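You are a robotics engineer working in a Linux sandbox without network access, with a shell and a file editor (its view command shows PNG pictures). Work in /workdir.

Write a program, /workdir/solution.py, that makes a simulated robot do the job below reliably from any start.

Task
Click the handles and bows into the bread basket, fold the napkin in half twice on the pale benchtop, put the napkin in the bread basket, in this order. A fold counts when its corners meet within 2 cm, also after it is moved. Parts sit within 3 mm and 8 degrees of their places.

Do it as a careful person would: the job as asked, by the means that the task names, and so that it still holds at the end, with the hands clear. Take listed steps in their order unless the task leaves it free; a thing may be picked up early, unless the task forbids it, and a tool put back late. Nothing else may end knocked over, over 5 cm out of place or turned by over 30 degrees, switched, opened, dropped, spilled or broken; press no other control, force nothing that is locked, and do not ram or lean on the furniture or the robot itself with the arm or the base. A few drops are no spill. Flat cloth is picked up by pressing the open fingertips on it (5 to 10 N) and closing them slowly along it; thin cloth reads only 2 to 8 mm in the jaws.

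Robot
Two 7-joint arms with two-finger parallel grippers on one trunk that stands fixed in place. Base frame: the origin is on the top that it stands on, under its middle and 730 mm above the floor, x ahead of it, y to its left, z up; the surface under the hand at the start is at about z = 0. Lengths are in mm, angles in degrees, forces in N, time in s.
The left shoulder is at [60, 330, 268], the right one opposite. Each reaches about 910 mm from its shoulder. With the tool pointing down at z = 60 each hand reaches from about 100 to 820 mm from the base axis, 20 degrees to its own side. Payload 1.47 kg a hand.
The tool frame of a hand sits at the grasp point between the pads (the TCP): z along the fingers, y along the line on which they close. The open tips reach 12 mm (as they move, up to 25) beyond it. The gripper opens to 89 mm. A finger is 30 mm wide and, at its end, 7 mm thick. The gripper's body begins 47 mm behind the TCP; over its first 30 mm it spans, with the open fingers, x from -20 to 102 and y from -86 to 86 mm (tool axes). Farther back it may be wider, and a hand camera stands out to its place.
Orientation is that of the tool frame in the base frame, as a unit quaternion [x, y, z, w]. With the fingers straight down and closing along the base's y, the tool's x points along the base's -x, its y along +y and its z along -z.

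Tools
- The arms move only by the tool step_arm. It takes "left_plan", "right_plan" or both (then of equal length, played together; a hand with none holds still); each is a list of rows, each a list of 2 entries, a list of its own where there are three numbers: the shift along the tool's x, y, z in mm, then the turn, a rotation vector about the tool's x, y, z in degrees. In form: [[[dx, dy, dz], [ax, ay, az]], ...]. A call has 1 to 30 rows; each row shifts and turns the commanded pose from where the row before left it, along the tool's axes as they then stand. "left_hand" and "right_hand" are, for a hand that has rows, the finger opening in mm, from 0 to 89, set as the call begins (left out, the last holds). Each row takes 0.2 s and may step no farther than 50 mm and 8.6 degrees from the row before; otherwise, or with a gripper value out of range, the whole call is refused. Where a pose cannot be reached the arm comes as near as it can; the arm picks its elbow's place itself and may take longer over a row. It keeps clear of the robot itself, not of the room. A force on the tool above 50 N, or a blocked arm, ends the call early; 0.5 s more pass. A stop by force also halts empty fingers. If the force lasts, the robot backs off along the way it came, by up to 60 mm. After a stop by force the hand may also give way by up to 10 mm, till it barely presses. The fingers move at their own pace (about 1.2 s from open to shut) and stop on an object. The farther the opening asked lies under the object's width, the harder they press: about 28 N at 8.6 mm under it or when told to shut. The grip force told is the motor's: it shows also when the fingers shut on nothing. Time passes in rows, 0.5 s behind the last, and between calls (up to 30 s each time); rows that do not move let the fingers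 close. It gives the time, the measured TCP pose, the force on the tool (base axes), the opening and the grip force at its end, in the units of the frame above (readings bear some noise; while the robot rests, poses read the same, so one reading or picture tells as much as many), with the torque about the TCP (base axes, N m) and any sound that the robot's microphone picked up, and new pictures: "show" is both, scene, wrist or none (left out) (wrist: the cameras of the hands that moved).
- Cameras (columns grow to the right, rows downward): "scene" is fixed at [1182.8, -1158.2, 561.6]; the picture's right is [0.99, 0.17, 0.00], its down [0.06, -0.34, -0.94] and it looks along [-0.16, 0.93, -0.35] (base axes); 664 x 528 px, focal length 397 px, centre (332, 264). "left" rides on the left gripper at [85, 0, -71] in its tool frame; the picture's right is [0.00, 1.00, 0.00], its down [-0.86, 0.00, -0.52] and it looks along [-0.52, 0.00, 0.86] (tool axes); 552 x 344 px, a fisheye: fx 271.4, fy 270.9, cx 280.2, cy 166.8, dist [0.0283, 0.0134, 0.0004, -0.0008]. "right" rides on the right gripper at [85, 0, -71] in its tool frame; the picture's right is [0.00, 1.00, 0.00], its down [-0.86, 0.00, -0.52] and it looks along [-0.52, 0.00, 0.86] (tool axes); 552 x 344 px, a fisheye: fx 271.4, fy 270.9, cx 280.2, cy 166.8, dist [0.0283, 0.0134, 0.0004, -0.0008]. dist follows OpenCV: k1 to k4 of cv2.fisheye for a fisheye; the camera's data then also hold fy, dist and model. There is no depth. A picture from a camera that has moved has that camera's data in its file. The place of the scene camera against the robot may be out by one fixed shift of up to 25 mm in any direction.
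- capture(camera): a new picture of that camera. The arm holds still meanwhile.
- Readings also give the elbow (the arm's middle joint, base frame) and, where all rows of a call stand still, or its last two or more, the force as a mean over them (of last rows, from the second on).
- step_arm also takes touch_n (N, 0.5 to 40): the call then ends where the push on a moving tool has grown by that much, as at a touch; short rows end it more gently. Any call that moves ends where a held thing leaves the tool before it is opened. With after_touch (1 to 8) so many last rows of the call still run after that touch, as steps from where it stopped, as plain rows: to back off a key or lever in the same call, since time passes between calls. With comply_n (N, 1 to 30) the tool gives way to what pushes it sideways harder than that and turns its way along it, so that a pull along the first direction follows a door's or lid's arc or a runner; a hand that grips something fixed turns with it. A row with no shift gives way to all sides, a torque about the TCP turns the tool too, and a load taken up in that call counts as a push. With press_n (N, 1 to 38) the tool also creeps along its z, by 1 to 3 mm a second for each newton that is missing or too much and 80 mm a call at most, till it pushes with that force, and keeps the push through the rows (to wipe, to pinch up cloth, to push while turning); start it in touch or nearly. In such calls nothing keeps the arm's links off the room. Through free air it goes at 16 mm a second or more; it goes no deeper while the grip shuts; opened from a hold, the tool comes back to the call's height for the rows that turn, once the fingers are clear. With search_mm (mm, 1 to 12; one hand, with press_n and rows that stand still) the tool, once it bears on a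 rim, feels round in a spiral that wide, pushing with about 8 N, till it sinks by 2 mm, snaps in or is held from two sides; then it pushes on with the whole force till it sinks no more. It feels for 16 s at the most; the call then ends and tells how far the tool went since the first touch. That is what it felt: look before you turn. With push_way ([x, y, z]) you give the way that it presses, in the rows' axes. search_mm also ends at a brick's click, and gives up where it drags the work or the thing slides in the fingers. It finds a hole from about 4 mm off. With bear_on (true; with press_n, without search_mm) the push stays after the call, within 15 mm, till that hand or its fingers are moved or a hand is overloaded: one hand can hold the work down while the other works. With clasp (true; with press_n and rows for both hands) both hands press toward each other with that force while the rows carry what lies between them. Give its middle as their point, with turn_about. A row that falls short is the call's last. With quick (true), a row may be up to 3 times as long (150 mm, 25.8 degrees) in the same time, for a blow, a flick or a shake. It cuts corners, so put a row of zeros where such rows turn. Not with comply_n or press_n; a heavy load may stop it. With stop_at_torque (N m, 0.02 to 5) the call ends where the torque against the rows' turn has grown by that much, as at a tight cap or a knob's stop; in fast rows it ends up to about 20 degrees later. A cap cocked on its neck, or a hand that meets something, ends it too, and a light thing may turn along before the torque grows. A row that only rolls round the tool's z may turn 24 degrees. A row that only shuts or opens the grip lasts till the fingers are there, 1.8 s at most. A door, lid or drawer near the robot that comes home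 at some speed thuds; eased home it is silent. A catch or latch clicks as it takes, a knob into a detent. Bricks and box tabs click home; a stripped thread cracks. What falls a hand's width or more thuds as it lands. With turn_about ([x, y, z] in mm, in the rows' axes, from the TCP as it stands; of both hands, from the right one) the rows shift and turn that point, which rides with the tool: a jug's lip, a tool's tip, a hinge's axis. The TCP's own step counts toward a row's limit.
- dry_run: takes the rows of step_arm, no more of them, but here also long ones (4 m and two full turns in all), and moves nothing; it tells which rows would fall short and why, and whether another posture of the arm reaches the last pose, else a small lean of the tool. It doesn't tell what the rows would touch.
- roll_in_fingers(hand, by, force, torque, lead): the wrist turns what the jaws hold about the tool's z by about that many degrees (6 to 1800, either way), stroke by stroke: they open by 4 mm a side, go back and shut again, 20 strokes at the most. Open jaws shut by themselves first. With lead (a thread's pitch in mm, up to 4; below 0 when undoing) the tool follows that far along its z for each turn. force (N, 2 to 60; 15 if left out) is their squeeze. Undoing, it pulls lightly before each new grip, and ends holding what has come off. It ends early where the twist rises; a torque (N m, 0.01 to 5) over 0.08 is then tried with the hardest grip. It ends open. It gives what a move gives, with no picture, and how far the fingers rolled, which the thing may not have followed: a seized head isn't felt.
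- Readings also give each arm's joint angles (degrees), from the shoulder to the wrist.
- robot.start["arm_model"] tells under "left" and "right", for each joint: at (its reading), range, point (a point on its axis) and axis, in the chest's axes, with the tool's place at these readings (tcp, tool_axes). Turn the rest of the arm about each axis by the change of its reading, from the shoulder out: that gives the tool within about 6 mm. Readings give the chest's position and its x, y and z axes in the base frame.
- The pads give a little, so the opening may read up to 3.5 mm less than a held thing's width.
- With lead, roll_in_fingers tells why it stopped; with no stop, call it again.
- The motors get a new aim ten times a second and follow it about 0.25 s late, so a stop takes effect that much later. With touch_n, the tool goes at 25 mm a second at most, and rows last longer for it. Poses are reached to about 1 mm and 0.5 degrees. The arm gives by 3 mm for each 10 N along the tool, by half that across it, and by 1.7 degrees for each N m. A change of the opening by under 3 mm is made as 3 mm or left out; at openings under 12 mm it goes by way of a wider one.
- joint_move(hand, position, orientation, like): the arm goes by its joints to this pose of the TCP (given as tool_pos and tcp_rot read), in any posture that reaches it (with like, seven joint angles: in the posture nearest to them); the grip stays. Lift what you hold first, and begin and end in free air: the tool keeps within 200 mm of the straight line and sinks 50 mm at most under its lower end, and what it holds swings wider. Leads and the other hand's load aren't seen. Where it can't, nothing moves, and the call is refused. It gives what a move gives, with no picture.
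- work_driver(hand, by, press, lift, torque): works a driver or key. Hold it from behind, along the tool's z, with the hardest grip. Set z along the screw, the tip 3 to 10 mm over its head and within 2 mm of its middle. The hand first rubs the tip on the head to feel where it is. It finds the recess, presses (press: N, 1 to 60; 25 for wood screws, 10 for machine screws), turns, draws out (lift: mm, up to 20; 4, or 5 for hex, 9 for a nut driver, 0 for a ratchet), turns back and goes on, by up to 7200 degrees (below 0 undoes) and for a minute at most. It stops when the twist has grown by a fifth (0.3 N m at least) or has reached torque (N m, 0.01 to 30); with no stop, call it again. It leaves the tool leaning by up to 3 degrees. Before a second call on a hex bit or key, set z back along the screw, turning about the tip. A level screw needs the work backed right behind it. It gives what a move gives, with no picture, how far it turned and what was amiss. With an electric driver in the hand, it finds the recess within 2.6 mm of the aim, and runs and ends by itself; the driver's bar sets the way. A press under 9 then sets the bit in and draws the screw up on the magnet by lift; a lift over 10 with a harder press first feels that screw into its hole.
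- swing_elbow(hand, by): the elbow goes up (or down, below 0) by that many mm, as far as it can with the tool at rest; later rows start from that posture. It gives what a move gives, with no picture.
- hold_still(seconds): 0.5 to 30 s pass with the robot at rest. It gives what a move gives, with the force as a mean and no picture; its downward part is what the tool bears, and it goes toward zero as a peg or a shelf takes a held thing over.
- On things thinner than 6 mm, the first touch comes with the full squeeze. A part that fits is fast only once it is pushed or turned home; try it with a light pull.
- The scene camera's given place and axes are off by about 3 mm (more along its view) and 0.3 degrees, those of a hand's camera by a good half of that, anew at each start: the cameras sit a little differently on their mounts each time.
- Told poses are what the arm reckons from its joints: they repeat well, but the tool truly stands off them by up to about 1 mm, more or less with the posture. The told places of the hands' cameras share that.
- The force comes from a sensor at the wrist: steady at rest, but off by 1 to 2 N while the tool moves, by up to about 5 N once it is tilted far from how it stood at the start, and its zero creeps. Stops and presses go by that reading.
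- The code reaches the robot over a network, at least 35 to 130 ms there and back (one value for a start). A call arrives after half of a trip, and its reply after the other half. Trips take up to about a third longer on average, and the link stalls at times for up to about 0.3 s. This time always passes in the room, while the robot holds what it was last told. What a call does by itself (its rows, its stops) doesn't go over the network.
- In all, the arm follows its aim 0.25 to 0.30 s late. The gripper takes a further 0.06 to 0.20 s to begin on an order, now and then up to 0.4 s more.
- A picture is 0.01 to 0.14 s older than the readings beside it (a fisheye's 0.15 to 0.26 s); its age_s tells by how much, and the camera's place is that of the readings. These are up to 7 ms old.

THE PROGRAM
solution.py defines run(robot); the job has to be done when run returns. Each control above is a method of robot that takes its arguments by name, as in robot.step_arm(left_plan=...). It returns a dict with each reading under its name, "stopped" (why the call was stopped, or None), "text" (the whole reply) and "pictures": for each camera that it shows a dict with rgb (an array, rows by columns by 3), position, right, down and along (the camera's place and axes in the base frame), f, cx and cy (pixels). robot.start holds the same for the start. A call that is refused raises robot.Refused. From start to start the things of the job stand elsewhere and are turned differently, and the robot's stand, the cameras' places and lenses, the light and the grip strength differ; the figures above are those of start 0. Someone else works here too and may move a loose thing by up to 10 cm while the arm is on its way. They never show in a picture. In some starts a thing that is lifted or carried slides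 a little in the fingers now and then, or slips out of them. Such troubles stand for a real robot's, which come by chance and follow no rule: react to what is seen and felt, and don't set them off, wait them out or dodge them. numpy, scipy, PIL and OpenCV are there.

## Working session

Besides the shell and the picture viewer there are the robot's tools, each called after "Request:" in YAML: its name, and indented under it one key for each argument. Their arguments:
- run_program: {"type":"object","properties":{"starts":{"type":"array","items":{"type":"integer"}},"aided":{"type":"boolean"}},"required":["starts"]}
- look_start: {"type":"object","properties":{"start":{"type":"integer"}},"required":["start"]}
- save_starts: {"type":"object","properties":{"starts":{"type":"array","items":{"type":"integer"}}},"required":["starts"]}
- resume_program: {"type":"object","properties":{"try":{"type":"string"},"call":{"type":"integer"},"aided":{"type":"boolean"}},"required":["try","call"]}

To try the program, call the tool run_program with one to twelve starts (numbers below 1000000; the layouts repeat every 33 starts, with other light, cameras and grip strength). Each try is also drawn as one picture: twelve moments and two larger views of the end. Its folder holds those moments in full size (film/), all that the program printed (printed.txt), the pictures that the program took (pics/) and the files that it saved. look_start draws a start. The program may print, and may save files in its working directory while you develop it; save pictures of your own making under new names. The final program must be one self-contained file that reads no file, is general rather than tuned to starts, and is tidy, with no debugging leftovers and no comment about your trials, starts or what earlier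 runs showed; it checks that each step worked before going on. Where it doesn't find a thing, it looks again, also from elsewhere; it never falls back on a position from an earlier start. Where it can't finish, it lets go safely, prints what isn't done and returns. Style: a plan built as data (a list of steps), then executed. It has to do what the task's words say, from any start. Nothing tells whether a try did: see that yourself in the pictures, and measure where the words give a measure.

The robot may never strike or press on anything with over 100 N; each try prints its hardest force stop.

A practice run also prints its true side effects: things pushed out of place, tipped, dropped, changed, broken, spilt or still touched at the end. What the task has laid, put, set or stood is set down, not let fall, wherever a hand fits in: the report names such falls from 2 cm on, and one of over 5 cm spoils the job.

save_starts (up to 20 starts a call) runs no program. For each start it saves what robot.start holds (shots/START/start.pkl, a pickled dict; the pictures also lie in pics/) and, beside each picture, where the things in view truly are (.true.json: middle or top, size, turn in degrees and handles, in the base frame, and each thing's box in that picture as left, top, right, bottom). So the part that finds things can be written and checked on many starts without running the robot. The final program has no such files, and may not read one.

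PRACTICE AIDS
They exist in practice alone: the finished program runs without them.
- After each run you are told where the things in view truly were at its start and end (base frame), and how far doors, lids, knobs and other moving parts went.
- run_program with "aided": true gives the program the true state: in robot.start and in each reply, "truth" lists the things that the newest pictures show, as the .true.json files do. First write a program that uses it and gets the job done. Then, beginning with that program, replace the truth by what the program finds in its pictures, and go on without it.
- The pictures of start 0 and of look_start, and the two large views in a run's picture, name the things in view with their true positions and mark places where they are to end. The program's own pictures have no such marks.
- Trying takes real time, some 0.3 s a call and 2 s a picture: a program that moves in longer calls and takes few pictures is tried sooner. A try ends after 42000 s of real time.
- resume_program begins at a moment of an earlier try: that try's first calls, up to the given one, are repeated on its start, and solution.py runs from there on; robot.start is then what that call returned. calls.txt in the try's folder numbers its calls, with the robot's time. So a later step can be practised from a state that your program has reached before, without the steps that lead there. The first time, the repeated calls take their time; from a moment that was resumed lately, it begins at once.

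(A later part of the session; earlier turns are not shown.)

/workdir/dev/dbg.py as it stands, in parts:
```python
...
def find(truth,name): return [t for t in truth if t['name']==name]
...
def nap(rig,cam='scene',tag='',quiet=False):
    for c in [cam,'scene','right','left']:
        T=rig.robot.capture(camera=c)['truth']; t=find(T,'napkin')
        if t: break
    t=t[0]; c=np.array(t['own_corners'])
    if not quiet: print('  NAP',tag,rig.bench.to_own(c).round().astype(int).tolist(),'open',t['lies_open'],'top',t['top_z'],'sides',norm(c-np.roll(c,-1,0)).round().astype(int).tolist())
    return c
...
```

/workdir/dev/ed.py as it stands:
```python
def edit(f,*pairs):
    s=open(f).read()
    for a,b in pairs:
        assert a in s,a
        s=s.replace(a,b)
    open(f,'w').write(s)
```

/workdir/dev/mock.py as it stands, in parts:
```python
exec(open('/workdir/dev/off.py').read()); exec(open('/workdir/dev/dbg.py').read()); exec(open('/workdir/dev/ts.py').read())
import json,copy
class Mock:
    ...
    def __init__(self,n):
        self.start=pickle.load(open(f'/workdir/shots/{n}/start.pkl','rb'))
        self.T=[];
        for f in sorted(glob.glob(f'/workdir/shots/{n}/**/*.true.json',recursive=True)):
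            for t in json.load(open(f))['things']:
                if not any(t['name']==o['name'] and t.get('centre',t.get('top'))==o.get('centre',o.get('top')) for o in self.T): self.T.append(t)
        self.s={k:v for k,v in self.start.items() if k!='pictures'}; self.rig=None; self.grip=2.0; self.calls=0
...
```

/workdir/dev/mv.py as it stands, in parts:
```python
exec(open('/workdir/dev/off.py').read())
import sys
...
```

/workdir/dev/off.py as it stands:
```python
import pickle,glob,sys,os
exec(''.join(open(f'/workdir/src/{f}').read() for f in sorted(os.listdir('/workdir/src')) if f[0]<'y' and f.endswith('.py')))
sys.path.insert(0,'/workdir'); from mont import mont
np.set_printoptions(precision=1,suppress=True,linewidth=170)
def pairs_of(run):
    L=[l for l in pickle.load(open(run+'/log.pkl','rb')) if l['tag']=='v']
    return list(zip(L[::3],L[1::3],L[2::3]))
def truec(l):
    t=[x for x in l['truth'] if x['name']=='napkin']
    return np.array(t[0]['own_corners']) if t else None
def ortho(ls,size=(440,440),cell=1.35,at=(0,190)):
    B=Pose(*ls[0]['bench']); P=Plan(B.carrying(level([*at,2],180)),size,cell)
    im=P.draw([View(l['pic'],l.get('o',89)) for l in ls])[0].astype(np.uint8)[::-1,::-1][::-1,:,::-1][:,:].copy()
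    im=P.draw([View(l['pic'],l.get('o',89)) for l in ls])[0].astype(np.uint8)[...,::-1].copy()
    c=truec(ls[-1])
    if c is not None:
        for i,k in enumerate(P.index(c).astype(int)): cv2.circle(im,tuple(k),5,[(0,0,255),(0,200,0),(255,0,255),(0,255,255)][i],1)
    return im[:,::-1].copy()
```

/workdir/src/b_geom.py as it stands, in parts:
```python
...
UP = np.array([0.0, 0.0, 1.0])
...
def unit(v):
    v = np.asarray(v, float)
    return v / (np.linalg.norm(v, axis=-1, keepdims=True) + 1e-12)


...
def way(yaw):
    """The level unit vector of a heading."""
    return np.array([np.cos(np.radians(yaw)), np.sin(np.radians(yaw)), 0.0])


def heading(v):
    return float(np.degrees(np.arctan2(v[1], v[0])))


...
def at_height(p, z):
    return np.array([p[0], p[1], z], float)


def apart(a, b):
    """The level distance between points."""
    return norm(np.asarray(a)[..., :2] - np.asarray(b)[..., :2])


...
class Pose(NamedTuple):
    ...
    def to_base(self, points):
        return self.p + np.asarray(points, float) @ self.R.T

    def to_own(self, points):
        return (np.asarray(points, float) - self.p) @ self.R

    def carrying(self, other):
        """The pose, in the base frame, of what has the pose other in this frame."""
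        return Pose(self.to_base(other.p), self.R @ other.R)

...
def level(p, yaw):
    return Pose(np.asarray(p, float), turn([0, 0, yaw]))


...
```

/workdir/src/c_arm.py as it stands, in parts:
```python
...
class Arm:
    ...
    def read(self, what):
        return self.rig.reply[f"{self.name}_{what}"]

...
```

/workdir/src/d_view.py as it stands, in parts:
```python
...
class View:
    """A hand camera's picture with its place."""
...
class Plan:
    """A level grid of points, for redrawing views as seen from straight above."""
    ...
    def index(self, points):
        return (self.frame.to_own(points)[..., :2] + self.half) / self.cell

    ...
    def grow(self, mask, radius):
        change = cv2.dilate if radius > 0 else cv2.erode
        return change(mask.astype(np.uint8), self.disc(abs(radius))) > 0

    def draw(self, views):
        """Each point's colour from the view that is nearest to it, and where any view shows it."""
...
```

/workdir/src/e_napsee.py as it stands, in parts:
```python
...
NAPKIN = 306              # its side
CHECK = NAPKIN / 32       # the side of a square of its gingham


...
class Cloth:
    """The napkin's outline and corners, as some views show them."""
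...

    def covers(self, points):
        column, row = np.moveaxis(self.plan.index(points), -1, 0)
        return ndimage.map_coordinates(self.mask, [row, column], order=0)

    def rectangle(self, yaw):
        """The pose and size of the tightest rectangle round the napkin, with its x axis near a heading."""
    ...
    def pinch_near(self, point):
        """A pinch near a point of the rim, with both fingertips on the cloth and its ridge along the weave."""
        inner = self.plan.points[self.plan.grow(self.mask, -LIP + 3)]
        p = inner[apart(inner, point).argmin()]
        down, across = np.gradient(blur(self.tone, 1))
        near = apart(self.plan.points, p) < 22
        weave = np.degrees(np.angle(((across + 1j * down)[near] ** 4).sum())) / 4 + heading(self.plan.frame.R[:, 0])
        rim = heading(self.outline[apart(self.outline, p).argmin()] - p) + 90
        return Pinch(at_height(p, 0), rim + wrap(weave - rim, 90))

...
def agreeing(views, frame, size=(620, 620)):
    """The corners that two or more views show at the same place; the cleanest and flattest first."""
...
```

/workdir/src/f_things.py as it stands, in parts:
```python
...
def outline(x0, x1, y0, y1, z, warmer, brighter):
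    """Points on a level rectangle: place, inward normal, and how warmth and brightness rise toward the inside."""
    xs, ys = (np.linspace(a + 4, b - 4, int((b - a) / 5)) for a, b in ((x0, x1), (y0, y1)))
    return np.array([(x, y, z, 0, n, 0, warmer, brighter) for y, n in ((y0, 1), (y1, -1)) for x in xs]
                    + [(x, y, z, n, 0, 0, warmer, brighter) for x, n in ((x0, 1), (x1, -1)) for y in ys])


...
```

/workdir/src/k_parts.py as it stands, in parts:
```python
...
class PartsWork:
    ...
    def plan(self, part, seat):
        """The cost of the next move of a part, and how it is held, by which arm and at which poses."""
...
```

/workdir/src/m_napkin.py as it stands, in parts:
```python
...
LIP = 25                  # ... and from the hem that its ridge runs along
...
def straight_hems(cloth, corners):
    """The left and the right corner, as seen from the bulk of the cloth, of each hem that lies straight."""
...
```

View /workdir/v/s1.png

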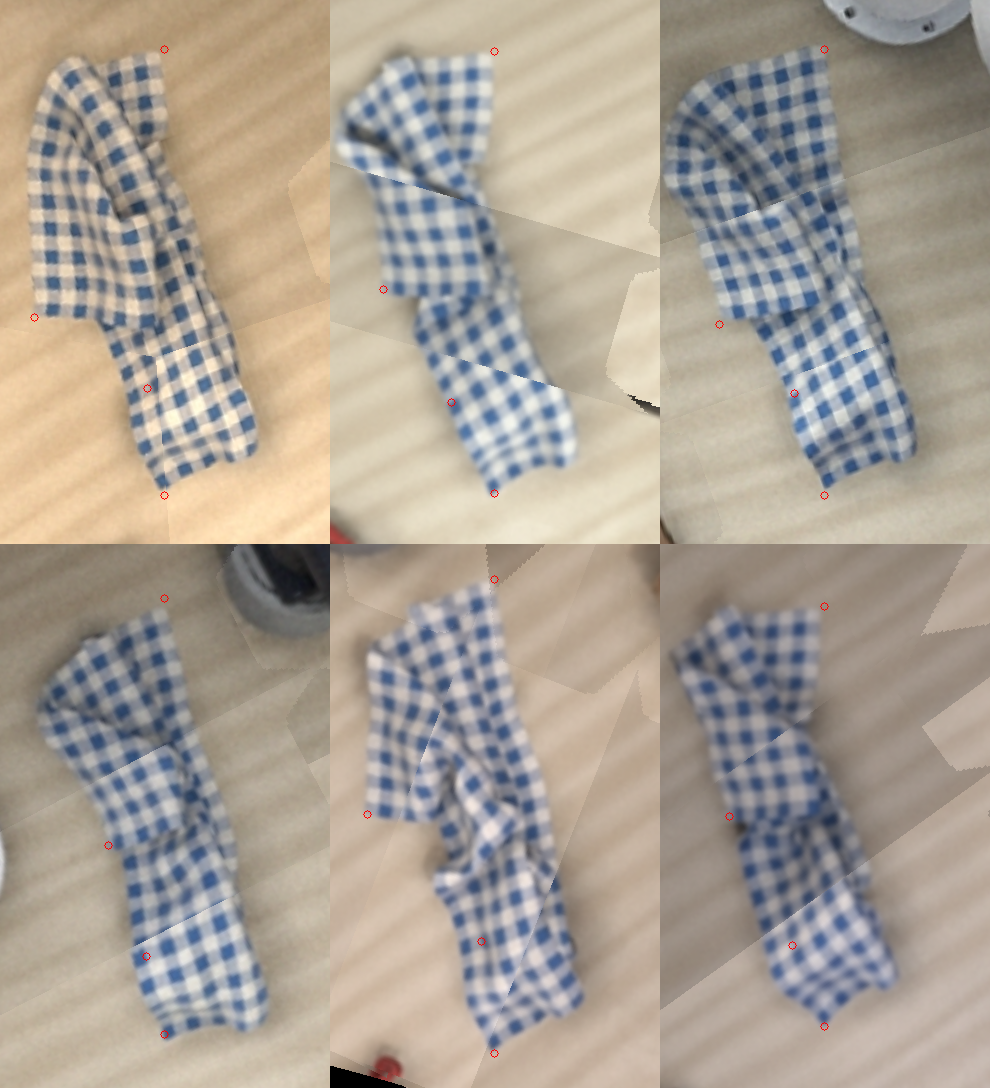

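```bash
cd /workdir && for d in runs/033_start* runs/034_start* runs/035_start*; do echo "== $d"; cat $d/log.txt $d/printed.txt 2>/dev/null | cut -c1-170 | head -9; done
```

```text
== runs/033_start13
EXC IndexError('list index out of range') [('run', 913), ('fullstart', 908), ('__init__', 897)]
== runs/033_start14
  NAP t10 [[-13, 257, 9], [-10, 322, 1], [153, 498, 1], [-27, 419, 1]] 0.3 top 42.0 sides [66, 240, 197, 163]
   seen [('c2:1', 0.99), ('c3:3', 0.97), ('c0:1', 0.95), ('c0:73', 0.92)]
   setback no hand can take the napkin where it lies
  NAP t22 [[-13, 257, 9], [-10, 322, 1], [153, 498, 1], [-27, 419, 1]] 0.3 top 42.0 sides [66, 240, 197, 163]
   seen [('c2:1', 0.99), ('c3:3', 0.97), ('c0:1', 0.95)]
   setback no hand can take the napkin where it lies
  NAP t33 [[-13, 257, 9], [-10, 322, 1], [153, 498, 1], [-27, 419, 1]] 0.3 top 42.0 sides [66, 240, 197, 163]
   seen [('c2:2', 0.98), ('c3:4', 0.97), ('c0:1', 0.95)]
   setback no hand can take the napkin where it lies
== runs/033_start17
  NAP t10 [[-75, 124, 1], [-71, 198, 1], [29, 418, 1], [-104, 261, 1]] 0.31 top 44.0 sides [74, 242, 206, 140]
   seen [('c2:3', 0.98), ('c0:1', 0.96), ('c3:4', 0.95)]
   setback joint_move was refused: it found no way there; nothing moved
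  NAP t22 [[-75, 124, 1], [-71, 198, 1], [29, 418, 1], [-104, 261, 1]] 0.31 top 44.0 sides [74, 242, 206, 140]
   seen [('c2:5', 0.98), ('c0:4', 0.95), ('c3:3', 0.95)]
   setback joint_move was refused: it found no way there; nothing moved
  NAP t34 [[-75, 124, 1], [-71, 198, 1], [29, 418, 1], [-104, 261, 1]] 0.31 top 44.0 sides [74, 242, 206, 140]
   seen [('c2:3', 0.98), ('c3:4', 0.95), ('c0:5', 0.94)]
   setback joint_move was refused: it found no way there; nothing moved
== runs/033_start2
  NAP t17 [[-122, 225, 1], [-91, 294, 1], [52, 484, 1], [-128, 379, 1]] 0.3 top 45.0 sides [76, 237, 208, 154]
   seen [('c2:3', 0.99), ('c3:2', 0.98), ('c0:2', 0.95)]
   setback joint_move was refused: it found no way there; nothing moved
  NAP t35 [[-122, 225, 1], [-91, 294, 1], [52, 484, 1], [-128, 379, 1]] 0.3 top 45.0 sides [76, 237, 208, 154]
   seen [('c2:4', 0.99), ('c3:2', 0.98), ('c0:3', 0.95)]
   setback joint_move was refused: it found no way there; nothing moved
  NAP t54 [[-122, 225, 1], [-91, 294, 1], [52, 484, 1], [-128, 379, 1]] 0.3 top 45.0 sides [76, 237, 208, 154]
   seen [('c2:4', 0.99), ('c3:3', 0.98), ('c0:3', 0.96)]
   setback joint_move was refused: it found no way there; nothing moved
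== runs/033_start20
  NAP t10 [[-103, 150, 1], [-61, 217, 1], [104, 410, 1], [-68, 336, 1]] 0.29 top 50.0 sides [79, 254, 187, 189]
   seen [('c2:5', 0.98), ('c3:3', 0.98), ('c0:3', 0.97), ('c2:109', 0.94)]
   take [('l', 'c2:29', [79.0, 395.0]), ('r', 'c3:27', [-41.0, 332.0])] [2.8, 2.5]
  NAP t100 [[-184, 134, 31], [97, 44, 1], [111, 322, 2], [-96, 326, 1]] 0.69 top 41.0 sides [297, 278, 207, 213]
   seen [('c1:2', 0.97)]
   take [('l', 'c2:41', [71.0, 313.0]), ('r', 'c1:29', [71.0, 57.0])] [2.8, 1.9]
  NAP t182 [[-67, 78, 1], [-144, 276, 1], [158, 250, 25], [163, 195, 14]] 0.55 top 35.0 sides [212, 304, 56, 258]
   seen [('c0:3', 0.98), ('c3:3', 0.97)]
   take [('l', 'c3:28', [146.0, 217.0]), ('r', 'c0:30', [-63.0, 108.0])] [2.5, 1.9]
== runs/033_start4
  NAP t10 [[-99, 200, 1], [-84, 259, 1], [73, 439, 1], [-67, 358, 7]] 0.24 top 53.0 sides [61, 239, 162, 161]
   seen [('c2:5', 0.99), ('c0:1', 0.95), ('c2:71', 0.91)]
   take [('l', 'c2:34', [39.0, 439.0]), ('r', 'c1:44', [-56.0, 224.0])] [2.4, 2.0]
  NAP t96 [[-111, 339, 1], [-56, 128, 1], [184, 290, 4], [-11, 110, 4]] 0.45 top 29.0 sides [218, 290, 265, 250]
   seen [('c3:5', 0.97), ('c2:46', 0.93), ('c1:8', 0.91)]
   take [('l', 'c2:64', [120.0, 281.0]), ('r', 'c3:27', [-20.0, 136.0])] [2.4, 2.4]
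  NAP t169 [[-97, 54, 2], [-46, 203, 6], [145, 244, 3], [-99, 273, 2]] 0.46 top 37.0 sides [158, 195, 246, 219]
   seen [('c0:2', 0.98), ('c3:41', 0.94)]
   take [('l', 'c3:23', [-91.0, 295.0]), ('r', 'c0:32', [-80.0, 81.0])] [2.4, 2.0]
== runs/034_start13
  NAP t12 [[-81, 207, 1], [-77, 278, 1], [66, 479, 1], [-81, 370, 1]] 0.26 top 40.0 sides [71, 247, 184, 163]
   seen [('c2:3', 0.99), ('c0:3', 0.96), ('c3:6', 0.96), ('c0:63', 0.93)]
   pair c2:33 c3:24 inf
   pair c0:26 c3:24 7.3
   pair c2:33 c0:33 inf
   approach failed
   take [('l', 'c0:41', [-41.0, 206.0])] [2.7]
  NAP t55 [[100, 36, 1], [66, 88, 1], [5, 333, 1], [-16, 150, 1]] 0.26 top 35.0 sides [62, 252, 184, 163]
   seen [('c2:5', 0.98), ('c3:6', 0.97), ('c0:4', 0.95)]
== runs/034_start14
  NAP t10 [[-13, 257, 9], [-10, 322, 1], [153, 498, 1], [-27, 419, 1]] 0.3 top 42.0 sides [66, 240, 197, 163]
   seen [('c2:2', 0.99), ('c0:2', 0.96), ('c3:3', 0.97)]
   pair c2:31 c3:26 inf
   pair c0:30 c3:26 inf
   setback joint_move was refused: it found no way there; nothing moved
  NAP t28 [[-13, 257, 9], [-10, 322, 1], [153, 498, 1], [-27, 419, 1]] 0.3 top 42.0 sides [66, 240, 197, 163]
   seen [('c2:3', 0.98), ('c3:4', 0.96)]
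   pair c2:27 c3:28 inf
   setback joint_move was refused: it found no way there; nothing moved
== runs/034_start17
  NAP t12 [[-75, 124, 1], [-71, 198, 1], [29, 418, 1], [-104, 261, 1]] 0.31 top 44.0 sides [74, 242, 206, 140]
   seen [('c2:4', 0.98), ('c0:3', 0.97), ('c3:2', 0.94)]
   pair c2:27 c3:29 inf
   pair c0:32 c3:30 3.9
   pair c2:27 c0:60 inf
   approach failed
   take [('l', 'c0:32', [-53.0, 148.0])] [8.7]
  NAP t57 [[143, 28, 1], [63, 67, 1], [-46, 291, 1], [-19, 80, 1]] 0.31 top 36.0 sides [89, 249, 213, 170]
   seen [('c2:2', 0.98), ('c3:2', 0.98), ('c0:66', 0.96), ('c0:13', 0.94)]
== runs/034_start2
  NAP t21 [[-122, 225, 1], [-91, 294, 1], [52, 484, 1], [-128, 379, 1]] 0.3 top 45.0 sides [76, 237, 208, 154]
   seen [('c2:4', 0.99), ('c3:3', 0.98), ('c0:2', 0.96), ('c0:78', 0.92)]
   pair c2:32 c3:27 inf
   pair c3:28 c0:30 6.1
   pair c2:32 c1:57 inf
   approach failed
   take [('l', 'c0:57', [-65.0, 231.0])] [2.2]
  NAP t65 [[100, 16, 1], [66, 78, 1], [-11, 319, 1], [-47, 116, 1]] 0.3 top 34.0 sides [70, 253, 206, 178]
   seen [('c2:5', 0.99), ('c3:2', 0.98), ('c0:3', 0.97)]
== runs/035_start13
  NAP t12 [[-81, 207, 1], [-77, 278, 1], [66, 479, 1], [-81, 370, 1]] d [71, 310, 163, 247, 92, 184] area 0.28 rect [109. 301.]
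   seen [('c2:3', 0.987), ('c0:3', 0.958), ('c3:6', 0.959)]
   pair c2:33 c3:24 inf
   pair c2:33 c0:32 inf
   pair c0:26 c3:24 9.3
   approach failed
   span None
   take [('l', 'c0:26', [-62.0, 225.0])] [1.9]
  NAP t53 [[132, 28, 1], [43, 75, 1], [-16, 312, 1], [-35, 126, 1]] d [100, 320, 193, 244, 93, 188] area 0.29 rect [115. 318.]
== runs/035_start14
  NAP t11 [[-13, 257, 9], [-10, 322, 1], [153, 498, 1], [-27, 419, 1]] d [66, 293, 163, 240, 98, 197] area 0.32 rect [134. 298.]
   seen [('c2:1', 0.989), ('c3:3', 0.973), ('c0:2', 0.949)]
   pair c2:30 c3:27 inf
   pair c3:27 c0:31 inf
   span None
   take [('l', 'c1:62', [47.0, 296.0])] [1.7]
  NAP t53 [[72, 31, 9], [53, 64, 5], [140, 273, 1], [-21, 157, 1]] d [38, 251, 157, 226, 119, 198] area 0.31 rect [147. 289.]
   seen [('c3:4', 0.975), ('c2:102', 0.919), ('c0:24', 0.946), ('c0:69', 0.921)]
   pair c3:28 c2:88 6.2
== runs/035_start17
  NAP t12 [[-75, 124, 1], [-71, 198, 1], [29, 418, 1], [-104, 261, 1]] d [74, 312, 140, 242, 71, 206] area 0.32 rect [125. 297.]
   seen [('c2:4', 0.984), ('c0:3', 0.968), ('c3:3', 0.944)]
   pair c2:27 c0:60 inf
   pair c2:27 c3:28 inf
   pair c0:33 c3:30 6.3
   approach failed
   span None
   take [('l', 'c0:33', [-53.0, 148.0])] [9.6]
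  NAP t59 [[141, 24, 7], [67, 63, 1], [-50, 290, 1], [-19, 84, 1]] d [84, 328, 171, 255, 89, 208] area 0.33 rect [319. 125.]
== runs/035_start2
  NAP t20 [[-122, 225, 1], [-91, 294, 1], [52, 484, 1], [-128, 379, 1]] d [76, 312, 154, 237, 93, 208] area 0.31 rect [125. 296.]
   seen [('c2:4', 0.985), ('c3:3', 0.983), ('c0:2', 0.961)]
   pair c2:31 c3:28 inf
   pair c3:29 c0:30 8.2
   pair c2:31 c1:60 inf
   approach failed
   span None
   take [('l', 'c0:30', [-99.0, 244.0])] [0.7]
setback (spread the napkin): the fingers did not get hold of the napkin
== runs/035_start20
  NAP t12 [[-103, 150, 1], [-61, 217, 1], [104, 410, 1], [-68, 336, 1]] d [79, 332, 189, 254, 119, 187] area 0.30 rect [117. 311.]
   seen [('c3:2', 0.983), ('c0:2', 0.971), ('c0:78', 0.901)]
   pair c3:28 c0:29 4.0
   take [('l', 'c3:28', [-41.0, 343.0]), ('r', 'c0:29', [-78.0, 166.0])] [1.9, 1.9]
   span 274
  NAP t84 [[-154, 331, 1], [-149, 54, 1], [157, 45, 1], [150, 341, 1]] d [277, 423, 304, 306, 414, 296] area 0.94 rect [316. 287.]
   seen [('c2:6', 0.975), ('c1:5', 0.97)]
done: spread the napkin
   pair c2:36 c1:30 3.7
== runs/035_start4
  NAP t13 [[-99, 200, 1], [-84, 259, 1], [73, 439, 1], [-67, 358, 7]] d [61, 294, 161, 239, 101, 162] area 0.25 rect [ 97. 284.]
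   seen [('c2:5', 0.981), ('c0:3', 0.951), ('c2:70', 0.911), ('c2:113', 0.95)]
   pair c2:34 c0:31 5.9
   pair c2:87 c0:30 4.8
   take [('l', 'c2:34', [39.0, 439.0]), ('r', 'c0:31', [-80.0, 224.0])] [2.0, 2.4]
   span 294
  NAP t73 [[-186, 310, 2], [-127, 261, 13], [166, 307, 2], [-45, 158, 1]] d [77, 352, 207, 297, 132, 258] area 0.41 rect [325. 185.]
   seen [('c3:4', 0.977), ('c0:2', 0.974), ('c1:4', 0.921), ('c0:70', 0.915)]
   pair c3:26 c0:28 inf
```

```bash
cd /workdir && for d in runs/034_start13 runs/034_start17 runs/034_start2 runs/035_start13 runs/035_start17 runs/036_start*; do echo "== $d"; cat $d/log.txt $d/printed.txt 2>/dev/null | grep -v "pair\|approach" | cut -c1-150 | sed -n 4,13p; done
```

```text
== runs/034_start13
  NAP t55 [[100, 36, 1], [66, 88, 1], [5, 333, 1], [-16, 150, 1]] 0.26 top 35.0 sides [62, 252, 184, 163]
   seen [('c2:5', 0.98), ('c3:6', 0.97), ('c0:4', 0.95)]
   take [('l', 'c0:26', [110.0, 60.0]), ('r', 'c3:23', [-9.0, 173.0])] [1.9, 2.4]
  NAP t120 [[156, 273, 1], [115, 188, 1], [-76, 49, 3], [-135, 265, 2]] 0.56 top 33.0 sides [94, 236, 224, 291]
   seen [('c2:4', 0.96), ('c3:26', 0.91), ('c1:17', 0.93)]
   take [('l', 'c1:25', [109.0, 212.0]), ('r', 'c3:8', [-127.0, 266.0])] [2.4, 2.4]
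  NAP t185 [[91, 255, 1], [154, 284, 9], [41, 113, 5], [-140, 305, 14]] 0.42 top 38.0 sides [70, 205, 264, 237]
   seen [('c2:5', 0.98), ('c3:8', 0.9), ('c1:44', 0.95)]
   take [('l', 'c2:26', [45.0, 138.0]), ('r', 'c3:27', [-114.0, 309.0])] [2.4, 1.9]
  NAP t253 [[-175, 38, 4], [117, 46, 12], [137, 293, 4], [-116, 295, 13]] 0.87 top 23.0 sides [293, 247, 253, 264]
== runs/034_start17
  NAP t57 [[143, 28, 1], [63, 67, 1], [-46, 291, 1], [-19, 80, 1]] 0.31 top 36.0 sides [89, 249, 213, 170]
   seen [('c2:2', 0.98), ('c3:2', 0.98), ('c0:66', 0.96), ('c0:13', 0.94)]
   take [('l', 'c3:31', [-6.0, 108.0]), ('r', 'c2:28', [-50.0, 263.0])] [2.4, 2.4]
  NAP t131 [[184, 249, 2], [-35, 66, 6], [-104, 296, 1], [104, 280, 5]] 0.54 top 45.0 sides [285, 240, 209, 86]
   seen [('c1:1', 0.97), ('c3:78', 0.95), ('c0:4', 0.94)]
   take [('l', 'c1:30', [-14.0, 87.0]), ('r', 'c2:26', [-79.0, 304.0])]    !! step_arm 166.4 stopped in row 2 (right hand): the held thing left the to
[2.4, 3.6]
  NAP t208 [[138, 64, 6], [160, 293, 5], [-121, 269, 27], [-78, 93, 1]] 0.69 top 33.0 sides [230, 283, 183, 218]
   seen [('c3:41', 0.96), ('c0:4', 0.95), ('c1:24', 0.91)]
   take [('l', 'c0:30', [121.0, 89.0]), ('r', 'c3:29', [-100.0, 112.0])] [7.2, 1.5]
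== runs/034_start2
  NAP t65 [[100, 16, 1], [66, 78, 1], [-11, 319, 1], [-47, 116, 1]] 0.3 top 34.0 sides [70, 253, 206, 178]
   seen [('c2:5', 0.99), ('c3:2', 0.98), ('c0:3', 0.97)]
   take [('l', 'c0:29', [108.0, 44.0]), ('r', 'c3:28', [-38.0, 143.0])] [1.9, 1.9]
  NAP t133 [[149, 266, 15], [151, 46, 2], [-155, 37, 3], [-146, 290, 5]] 0.85 top 24.0 sides [220, 306, 253, 297]
   seen [('c2:2', 0.98), ('c3:31', 0.94), ('c1:7', 0.93)]
READY
== runs/035_start13
   take [('l', 'c0:26', [-62.0, 225.0])] [1.9]
  NAP t53 [[132, 28, 1], [43, 75, 1], [-16, 312, 1], [-35, 126, 1]] d [100, 320, 193, 244, 93, 188] area 0.29 rect [115. 318.]
   seen [('c2:3', 0.984), ('c3:4', 0.975), ('c0:52', 0.957)]
   take [('l', 'c0:34', [129.0, 62.0]), ('r', 'c3:25', [-30.0, 150.0])] [2.4, 2.4]
   span 282
  NAP t138 [[151, 289, 9], [178, 141, 5], [-120, 58, 3], [-160, 305, 1]] d [150, 355, 311, 309, 376, 250] area 0.78 rect [310. 263.]
   seen [('c2:2', 0.971), ('c1:4', 0.971)]
done: spread the napkin
   span None
   take [('r', 'c2:28', [-109.0, 84.0])] [1.9]
== runs/035_start17
   take [('l', 'c0:33', [-53.0, 148.0])] [9.6]
  NAP t59 [[141, 24, 7], [67, 63, 1], [-50, 290, 1], [-19, 84, 1]] d [84, 328, 171, 255, 89, 208] area 0.33 rect [319. 125.]
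   seen [('c2:2', 0.978), ('c0:72', 0.961), ('c3:3', 0.981), ('c0:18', 0.907)]
   take [('l', 'c3:32', [-5.0, 113.0]), ('r', 'c2:29', [-54.0, 262.0])] [3.3, 2.1]
   span 148
  NAP t136 [[86, 185, 2], [-17, 64, 5], [-112, 320, 6], [116, 310, 4]] d [159, 240, 129, 273, 280, 228] area 0.57 rect [231. 266.]
   seen [('c1:2', 0.974)]
   take [('l', 'c1:29', [-1.0, 88.0]), ('r', 'c2:96', [-63.0, 238.0])] [2.1, 2.4]
   span 151
  NAP t201 [[104, 67, 1], [98, 329, 14], [-159, 311, 1], [-89, 154, 1]] d [262, 359, 212, 258, 256, 172] area 0.62 rect [253. 281.]
== runs/036_start17
EXC Setback("the right hand can't reach [248. 153. 150.]") [('run', 1152), ('travel', 372), ('swing_to', 353)]
== runs/036_start2
   take [('r', 'c3:28', [-100.0, 379.0])] [2.2]
  NAP t78 [[-89, -4, 1], [78, -8, -51], [-11, 44, 1], [-136, 285, 1]] d [176, 92, 294, 116, 367, 272] area 0.55 rect [215. 327.]
   seen [('c3:14', 0.93), ('c1:33', 0.903)]
EXC IndexError('list index out of range') [('run', 1138)]
== runs/036_start20
   take [('l', 'c3:28', [-41.0, 344.0])] [1.9]
  NAP t55 [[38, 92, 1], [-37, 19, 1], [34, 2, 1], [140, 279, 1]] d [105, 90, 213, 73, 315, 297] area 0.49 rect [168. 364.]
   seen []
EXC IndexError('list index out of range') [('run', 1138)]
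== runs/036_start4
   take [('l', 'c2:33', [42.0, 427.0])] [2.0]
  NAP t60 [[-167, 35, 5], [49, 6, 1], [147, 269, 5], [11, 33, 1]] d [218, 392, 178, 281, 47, 272] area 0.54 rect [206. 354.]
   seen [('c0:3', 0.972)]
   strains [4.3, 3.8, inf, inf]
   take [('r', 'c0:27', [-140.0, 35.0])] [1.5]
  NAP t108 [[-124, 248, 1], [-127, -11, 0], [40, -22, -99], [21, 79, 1]] d [259, 331, 223, 194, 173, 143] area 0.58 rect [241. 297.]
   seen [('c3:96', 0.93)]
EXC IndexError('list index out of range') [('run', 1138)]
```

```bash
cd /workdir && cat > /tmp/s2.py <<'E'
exec(open('/workdir/dev/off.py').read()); exec(open('/workdir/dev/dbg.py').read())
import json
for n in (0,2,4,13,17):
    for f in sorted(glob.glob(f'shots/{n}/**/*.true.json',recursive=True)):
        t=[t for t in json.load(open(f))['things'] if t['name']=='napkin']
        if t: print(n,{k:v for k,v in t[0].items() if k not in('box','own_corners')}); break
ims=[]
for s,t0 in ((17,146),(13,314),(4,292)):
    L=[l for l in pickle.load(open(f'runs/057_start{s}/log.pkl','rb')) if t0-8<l['t']<t0+1]
    V=[View(l['pic'],l['o']) for l in L]; c=np.array(find(L[0]['truth'],'napkin')[0]['own_corners'],float); B=Pose(*L[0]['bench'])
    P=Plan(B.carrying(level([0,180,1],0)),(380,380),0.75); rgb,_=P.draw(V); im=np.ascontiguousarray(rgb[...,::-1].astype(np.uint8)); print(s,len(L))
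    for i,p in enumerate(c):
        x,y=P.index(p).astype(int); cv2.circle(im,(x,y),4,(0,0,255),1)
    ims.append(im[::-1])
cv2.imwrite('v/s1.png',np.hstack(ims))
E
python3 /tmp/s2.py
```

```text
0 {'name': 'napkin', 'centre': [361.0, -149.0, 13.0], 'corners': [[473.0, -71.0, 7.0], [192.0, -148.0, 1.0], [242.0, -231.0, 7.0], [512.0, -134.0, 2.0]], 'top_z': 44.0, 'lies_open': 0.29}
2 {'name': 'napkin', 'centre': [341.0, -247.0, 12.0], 'corners': [[440.0, -150.0, 6.0], [180.0, -270.0, 1.0], [211.0, -337.0, 9.0], [486.0, -210.0, 1.0]], 'top_z': 45.0, 'lies_open': 0.3}
4 {'name': 'napkin', 'centre': [241.0, -151.0, 15.0], 'corners': [[372.0, -156.0, 15.0], [131.0, -47.0, 1.0], [94.0, -153.0, 4.0], [370.0, -219.0, 1.0]], 'top_z': 53.0, 'lies_open': 0.24}
13 {'name': 'napkin', 'centre': [331.0, -230.0, 14.0], 'corners': [[429.0, -122.0, 18.0], [173.0, -256.0, 1.0], [239.0, -342.0, 14.0], [470.0, -168.0, 1.0]], 'top_z': 40.0, 'lies_open': 0.26}
17 {'name': 'napkin', 'centre': [253.0, 190.0, 14.0], 'corners': [[393.0, 220.0, 15.0], [102.0, 259.0, 1.0], [110.0, 151.0, 27.0], [396.0, 155.0, 1.0]], 'top_z': 44.0, 'lies_open': 0.31}
17 4
13 3
4 3
```

View /workdir/v/s1.png

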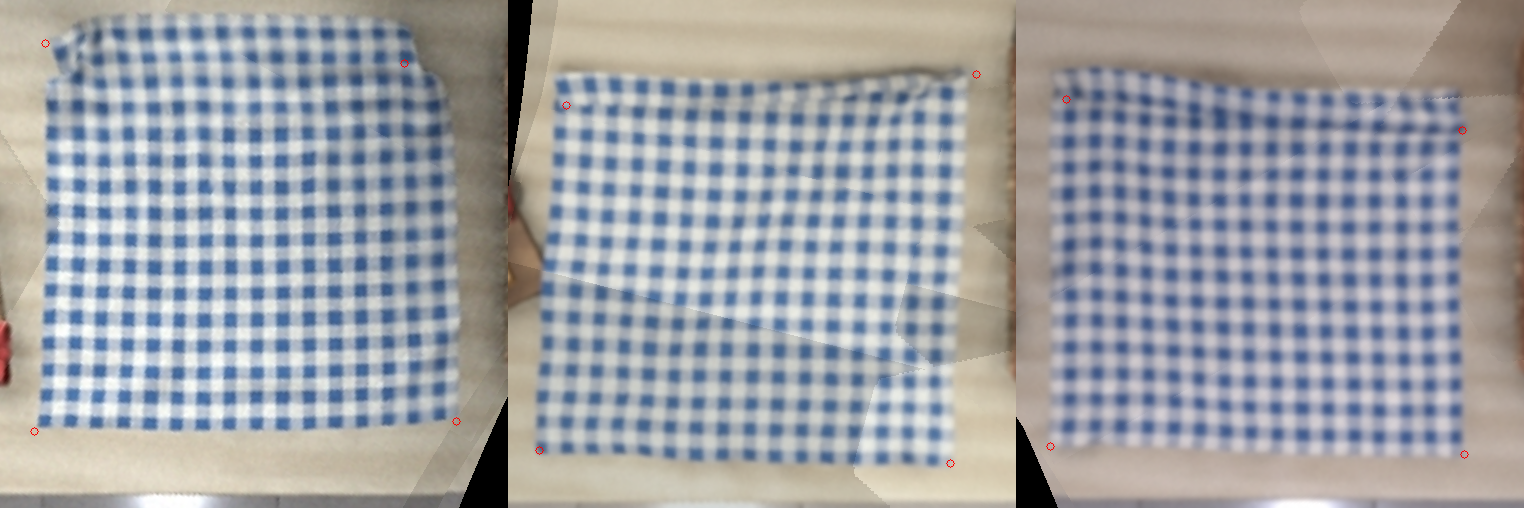

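```bash
cd /workdir && cp src/m_napkin.py dev/old_napkin5.py && cp src/e_napsee.py dev/old_napsee5.py
cat > /tmp/e1.py <<'E'
exec(open('dev/ed.py').read())
edit('src/e_napsee.py',
('''    def covers(self, points):
        column, row = np.moveaxis(self.plan.index(points), -1, 0)
        return ndimage.map_coordinates(self.mask, [row, column], order=0)
''','''    def values(self, image, points):
        column, row = np.moveaxis(self.plan.index(points), -1, 0)
        return ndimage.map_coordinates(image.astype(float), [row, column], order=1)

    def count_checks(self, start, end):
        """Points along the weave, and a count that goes up by one with each check and is whole on the lines between them."""
        along = np.arange(apart(start, end))
        band = level(start, heading(end - start)).to_base(np.dstack(np.broadcast_arrays(along[:, None], np.arange(-9, 10), 0)))
        tone = self.values(self.tone, band).mean(1)[5:-5]
        wave = (tone - ndimage.gaussian_filter1d(tone, CHECK)) * np.exp(-1j * np.pi * along[5:-5] / CHECK)
        phase = np.unwrap(np.angle(ndimage.gaussian_filter1d(wave, CHECK, mode="constant")))
        return band[:, 9], along / CHECK + np.pad(phase[7:-7], 12, mode="edge") / np.pi + 0.5

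    def centre_line_end(self, corner, neighbour):
        """The point of the centre line, by the count of the checks, near the side that leaves a hem at this corner."""
        along = unit(neighbour.p - corner.p)
        depth = np.cross(UP, along) * np.sign(np.cross(along, way(corner.inward))[2])
        rim = self.outline[apart(self.outline, corner.p + NAPKIN / 2 * depth).argmin()]
        start = corner.p + 22 * along
        points, count = self.count_checks(start, start + 190 * unit(at_height(rim - corner.p, 0)))
        return points[np.abs(count - round(count[0]) - CHECKS / 2).argmin()]

    def halfway(self, point, yaw):
        """The point on the line between checks that halves the napkin along a heading through a point."""
        line = point + np.outer(range(-200, 200), way(yaw))
        points, count = self.count_checks(*line[self.values(self.mask, line) > 0.5][[0, -1]])
        return points[np.abs(count - round(count[[0, -1]].mean())).argmin()]

    def tips(self):
        """The points of the outline that jut out."""
        reach = apart(self.outline, self.middle)
        return self.outline[reach == ndimage.maximum_filter1d(reach, 60, mode="wrap")]
'''),
('''CHECK = NAPKIN / 32       # the side of a square of its gingham
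''','''CHECKS = 32               # of its gingham, along a side
CHECK = NAPKIN / CHECKS
'''),
('''        """A pinch near a point of the rim, with both fingertips on the cloth and its ridge along the weave."""
        inner = self.plan.points[self.plan.grow(self.mask, -LIP + 3)]
        p = inner[apart(inner, point).argmin()]
''','''        """A pinch near a point of the rim, with its ridge along the weave; where there is room, well clear of all hems."""
        for depth in (40, 22):
            inner = self.plan.points[self.plan.grow(self.mask, -depth)]
            if len(inner):
                p = inner[apart(inner, point).argmin()]
                if apart(p, point) < 1.7 * depth:
                    break
'''))
E
python3 /tmp/e1.py && cat > /tmp/s3.py <<'E'
exec(open('/workdir/dev/off.py').read()); exec(open('/workdir/dev/dbg.py').read())
ims=[]
for s,t0,t1 in ((17,146,207),(13,314,395),(4,292,360)):
    A=pickle.load(open(f'runs/057_start{s}/log.pkl','rb'))
    for t,kind in ((t0,0),(t1,1)):
        L=[l for l in A if t-7<l['t']<t+1][-3:]
        V=[View(l['pic'],l['o']) for l in L]; c=np.array(find(L[0]['truth'],'napkin')[0]['own_corners'],float); B=Pose(*L[0]['bench'])
        C=Cloth(V,B.carrying(level([0,180,0],0))); pts=[]
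        if kind==0:
            cs=agreeing(V,C.plan.frame); 
            for a,b in straight_hems(C,cs):
                pts+=[C.centre_line_end(a,b),C.centre_line_end(b,a)]; print(s,'hem',apart(a.p,b.p).round(),B.to_own([a.p,b.p])[:,:2].round().tolist(),B.to_own(pts[-2:])[:,:2].round().tolist())
        else:
            st,size=C.rectangle(heading(B.R[:,0])); pts=[C.halfway(st.to_base([0,y*(size[1]/2-25),0]),heading(st.R[:,0])) for y in(-1,1)]; print(s,size,st.to_own(pts).round(1).tolist(),st.to_own(c).round().tolist())
        P=Plan(B.carrying(level([0,180 if kind==0 else 110,1],0)),(360,360 if kind==0 else 200),0.75); rgb,_=P.draw(V); im=np.ascontiguousarray(rgb[...,::-1].astype(np.uint8))
        for p in pts: cv2.drawMarker(im,tuple(P.index(p).round().astype(int).tolist()),(0,0,255),0,14,1)
        ims.append(im[::-1])
cv2.imwrite('v/s1.png',np.vstack([np.hstack(ims[::2]),np.hstack(ims[1::2])]))
E
python3 /tmp/s3.py
```

```text
17 hem 317.0 [[154.0, 56.0], [-163.0, 49.0]] [[127.0, 210.0], [-133.0, 206.0]]
17 [316.5 162. ] [[1.0, -56.0, 0.0], [2.0, 56.0, 0.0]] [[-160.0, -82.0, 5.0], [156.0, -70.0, 2.0], [156.0, -69.0, 1.0], [-155.0, -77.0, 3.0]]
13 hem 312.0 [[145.0, 15.0], [-167.0, 29.0]] [[125.0, 167.0], [-141.0, 186.0]]
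13 hem 288.0 [[-167.0, 29.0], [-150.0, 316.0]] [[-14.0, 46.0], [2.0, 287.0]]
13 hem 300.0 [[152.0, 316.0], [145.0, 15.0]] [[3.0, 288.0], [-15.0, 45.0]]
13 hem 302.0 [[-150.0, 316.0], [152.0, 316.0]] [[-142.0, 167.0], [125.0, 158.0]]
13 [330.2 165.6] [[-0.0, -57.8, 0.0], [-0.0, 57.8, 0.0]] [[-164.0, -54.0, 1.0], [146.0, -71.0, 1.0], [173.0, -59.0, 1.0], [-140.0, -83.0, 1.0]]
4 hem 312.0 [[144.0, 29.0], [-168.0, 34.0]] [[121.0, 185.0], [-142.0, 192.0]]
4 [316.4 159.9] [[-4.0, -54.9, 0.0], [2.0, 54.9, 0.0]] [[161.0, -74.0, 1.0], [153.0, -77.0, 7.0], [-158.0, -58.0, 7.0], [-154.0, -68.0, 1.0]]
```

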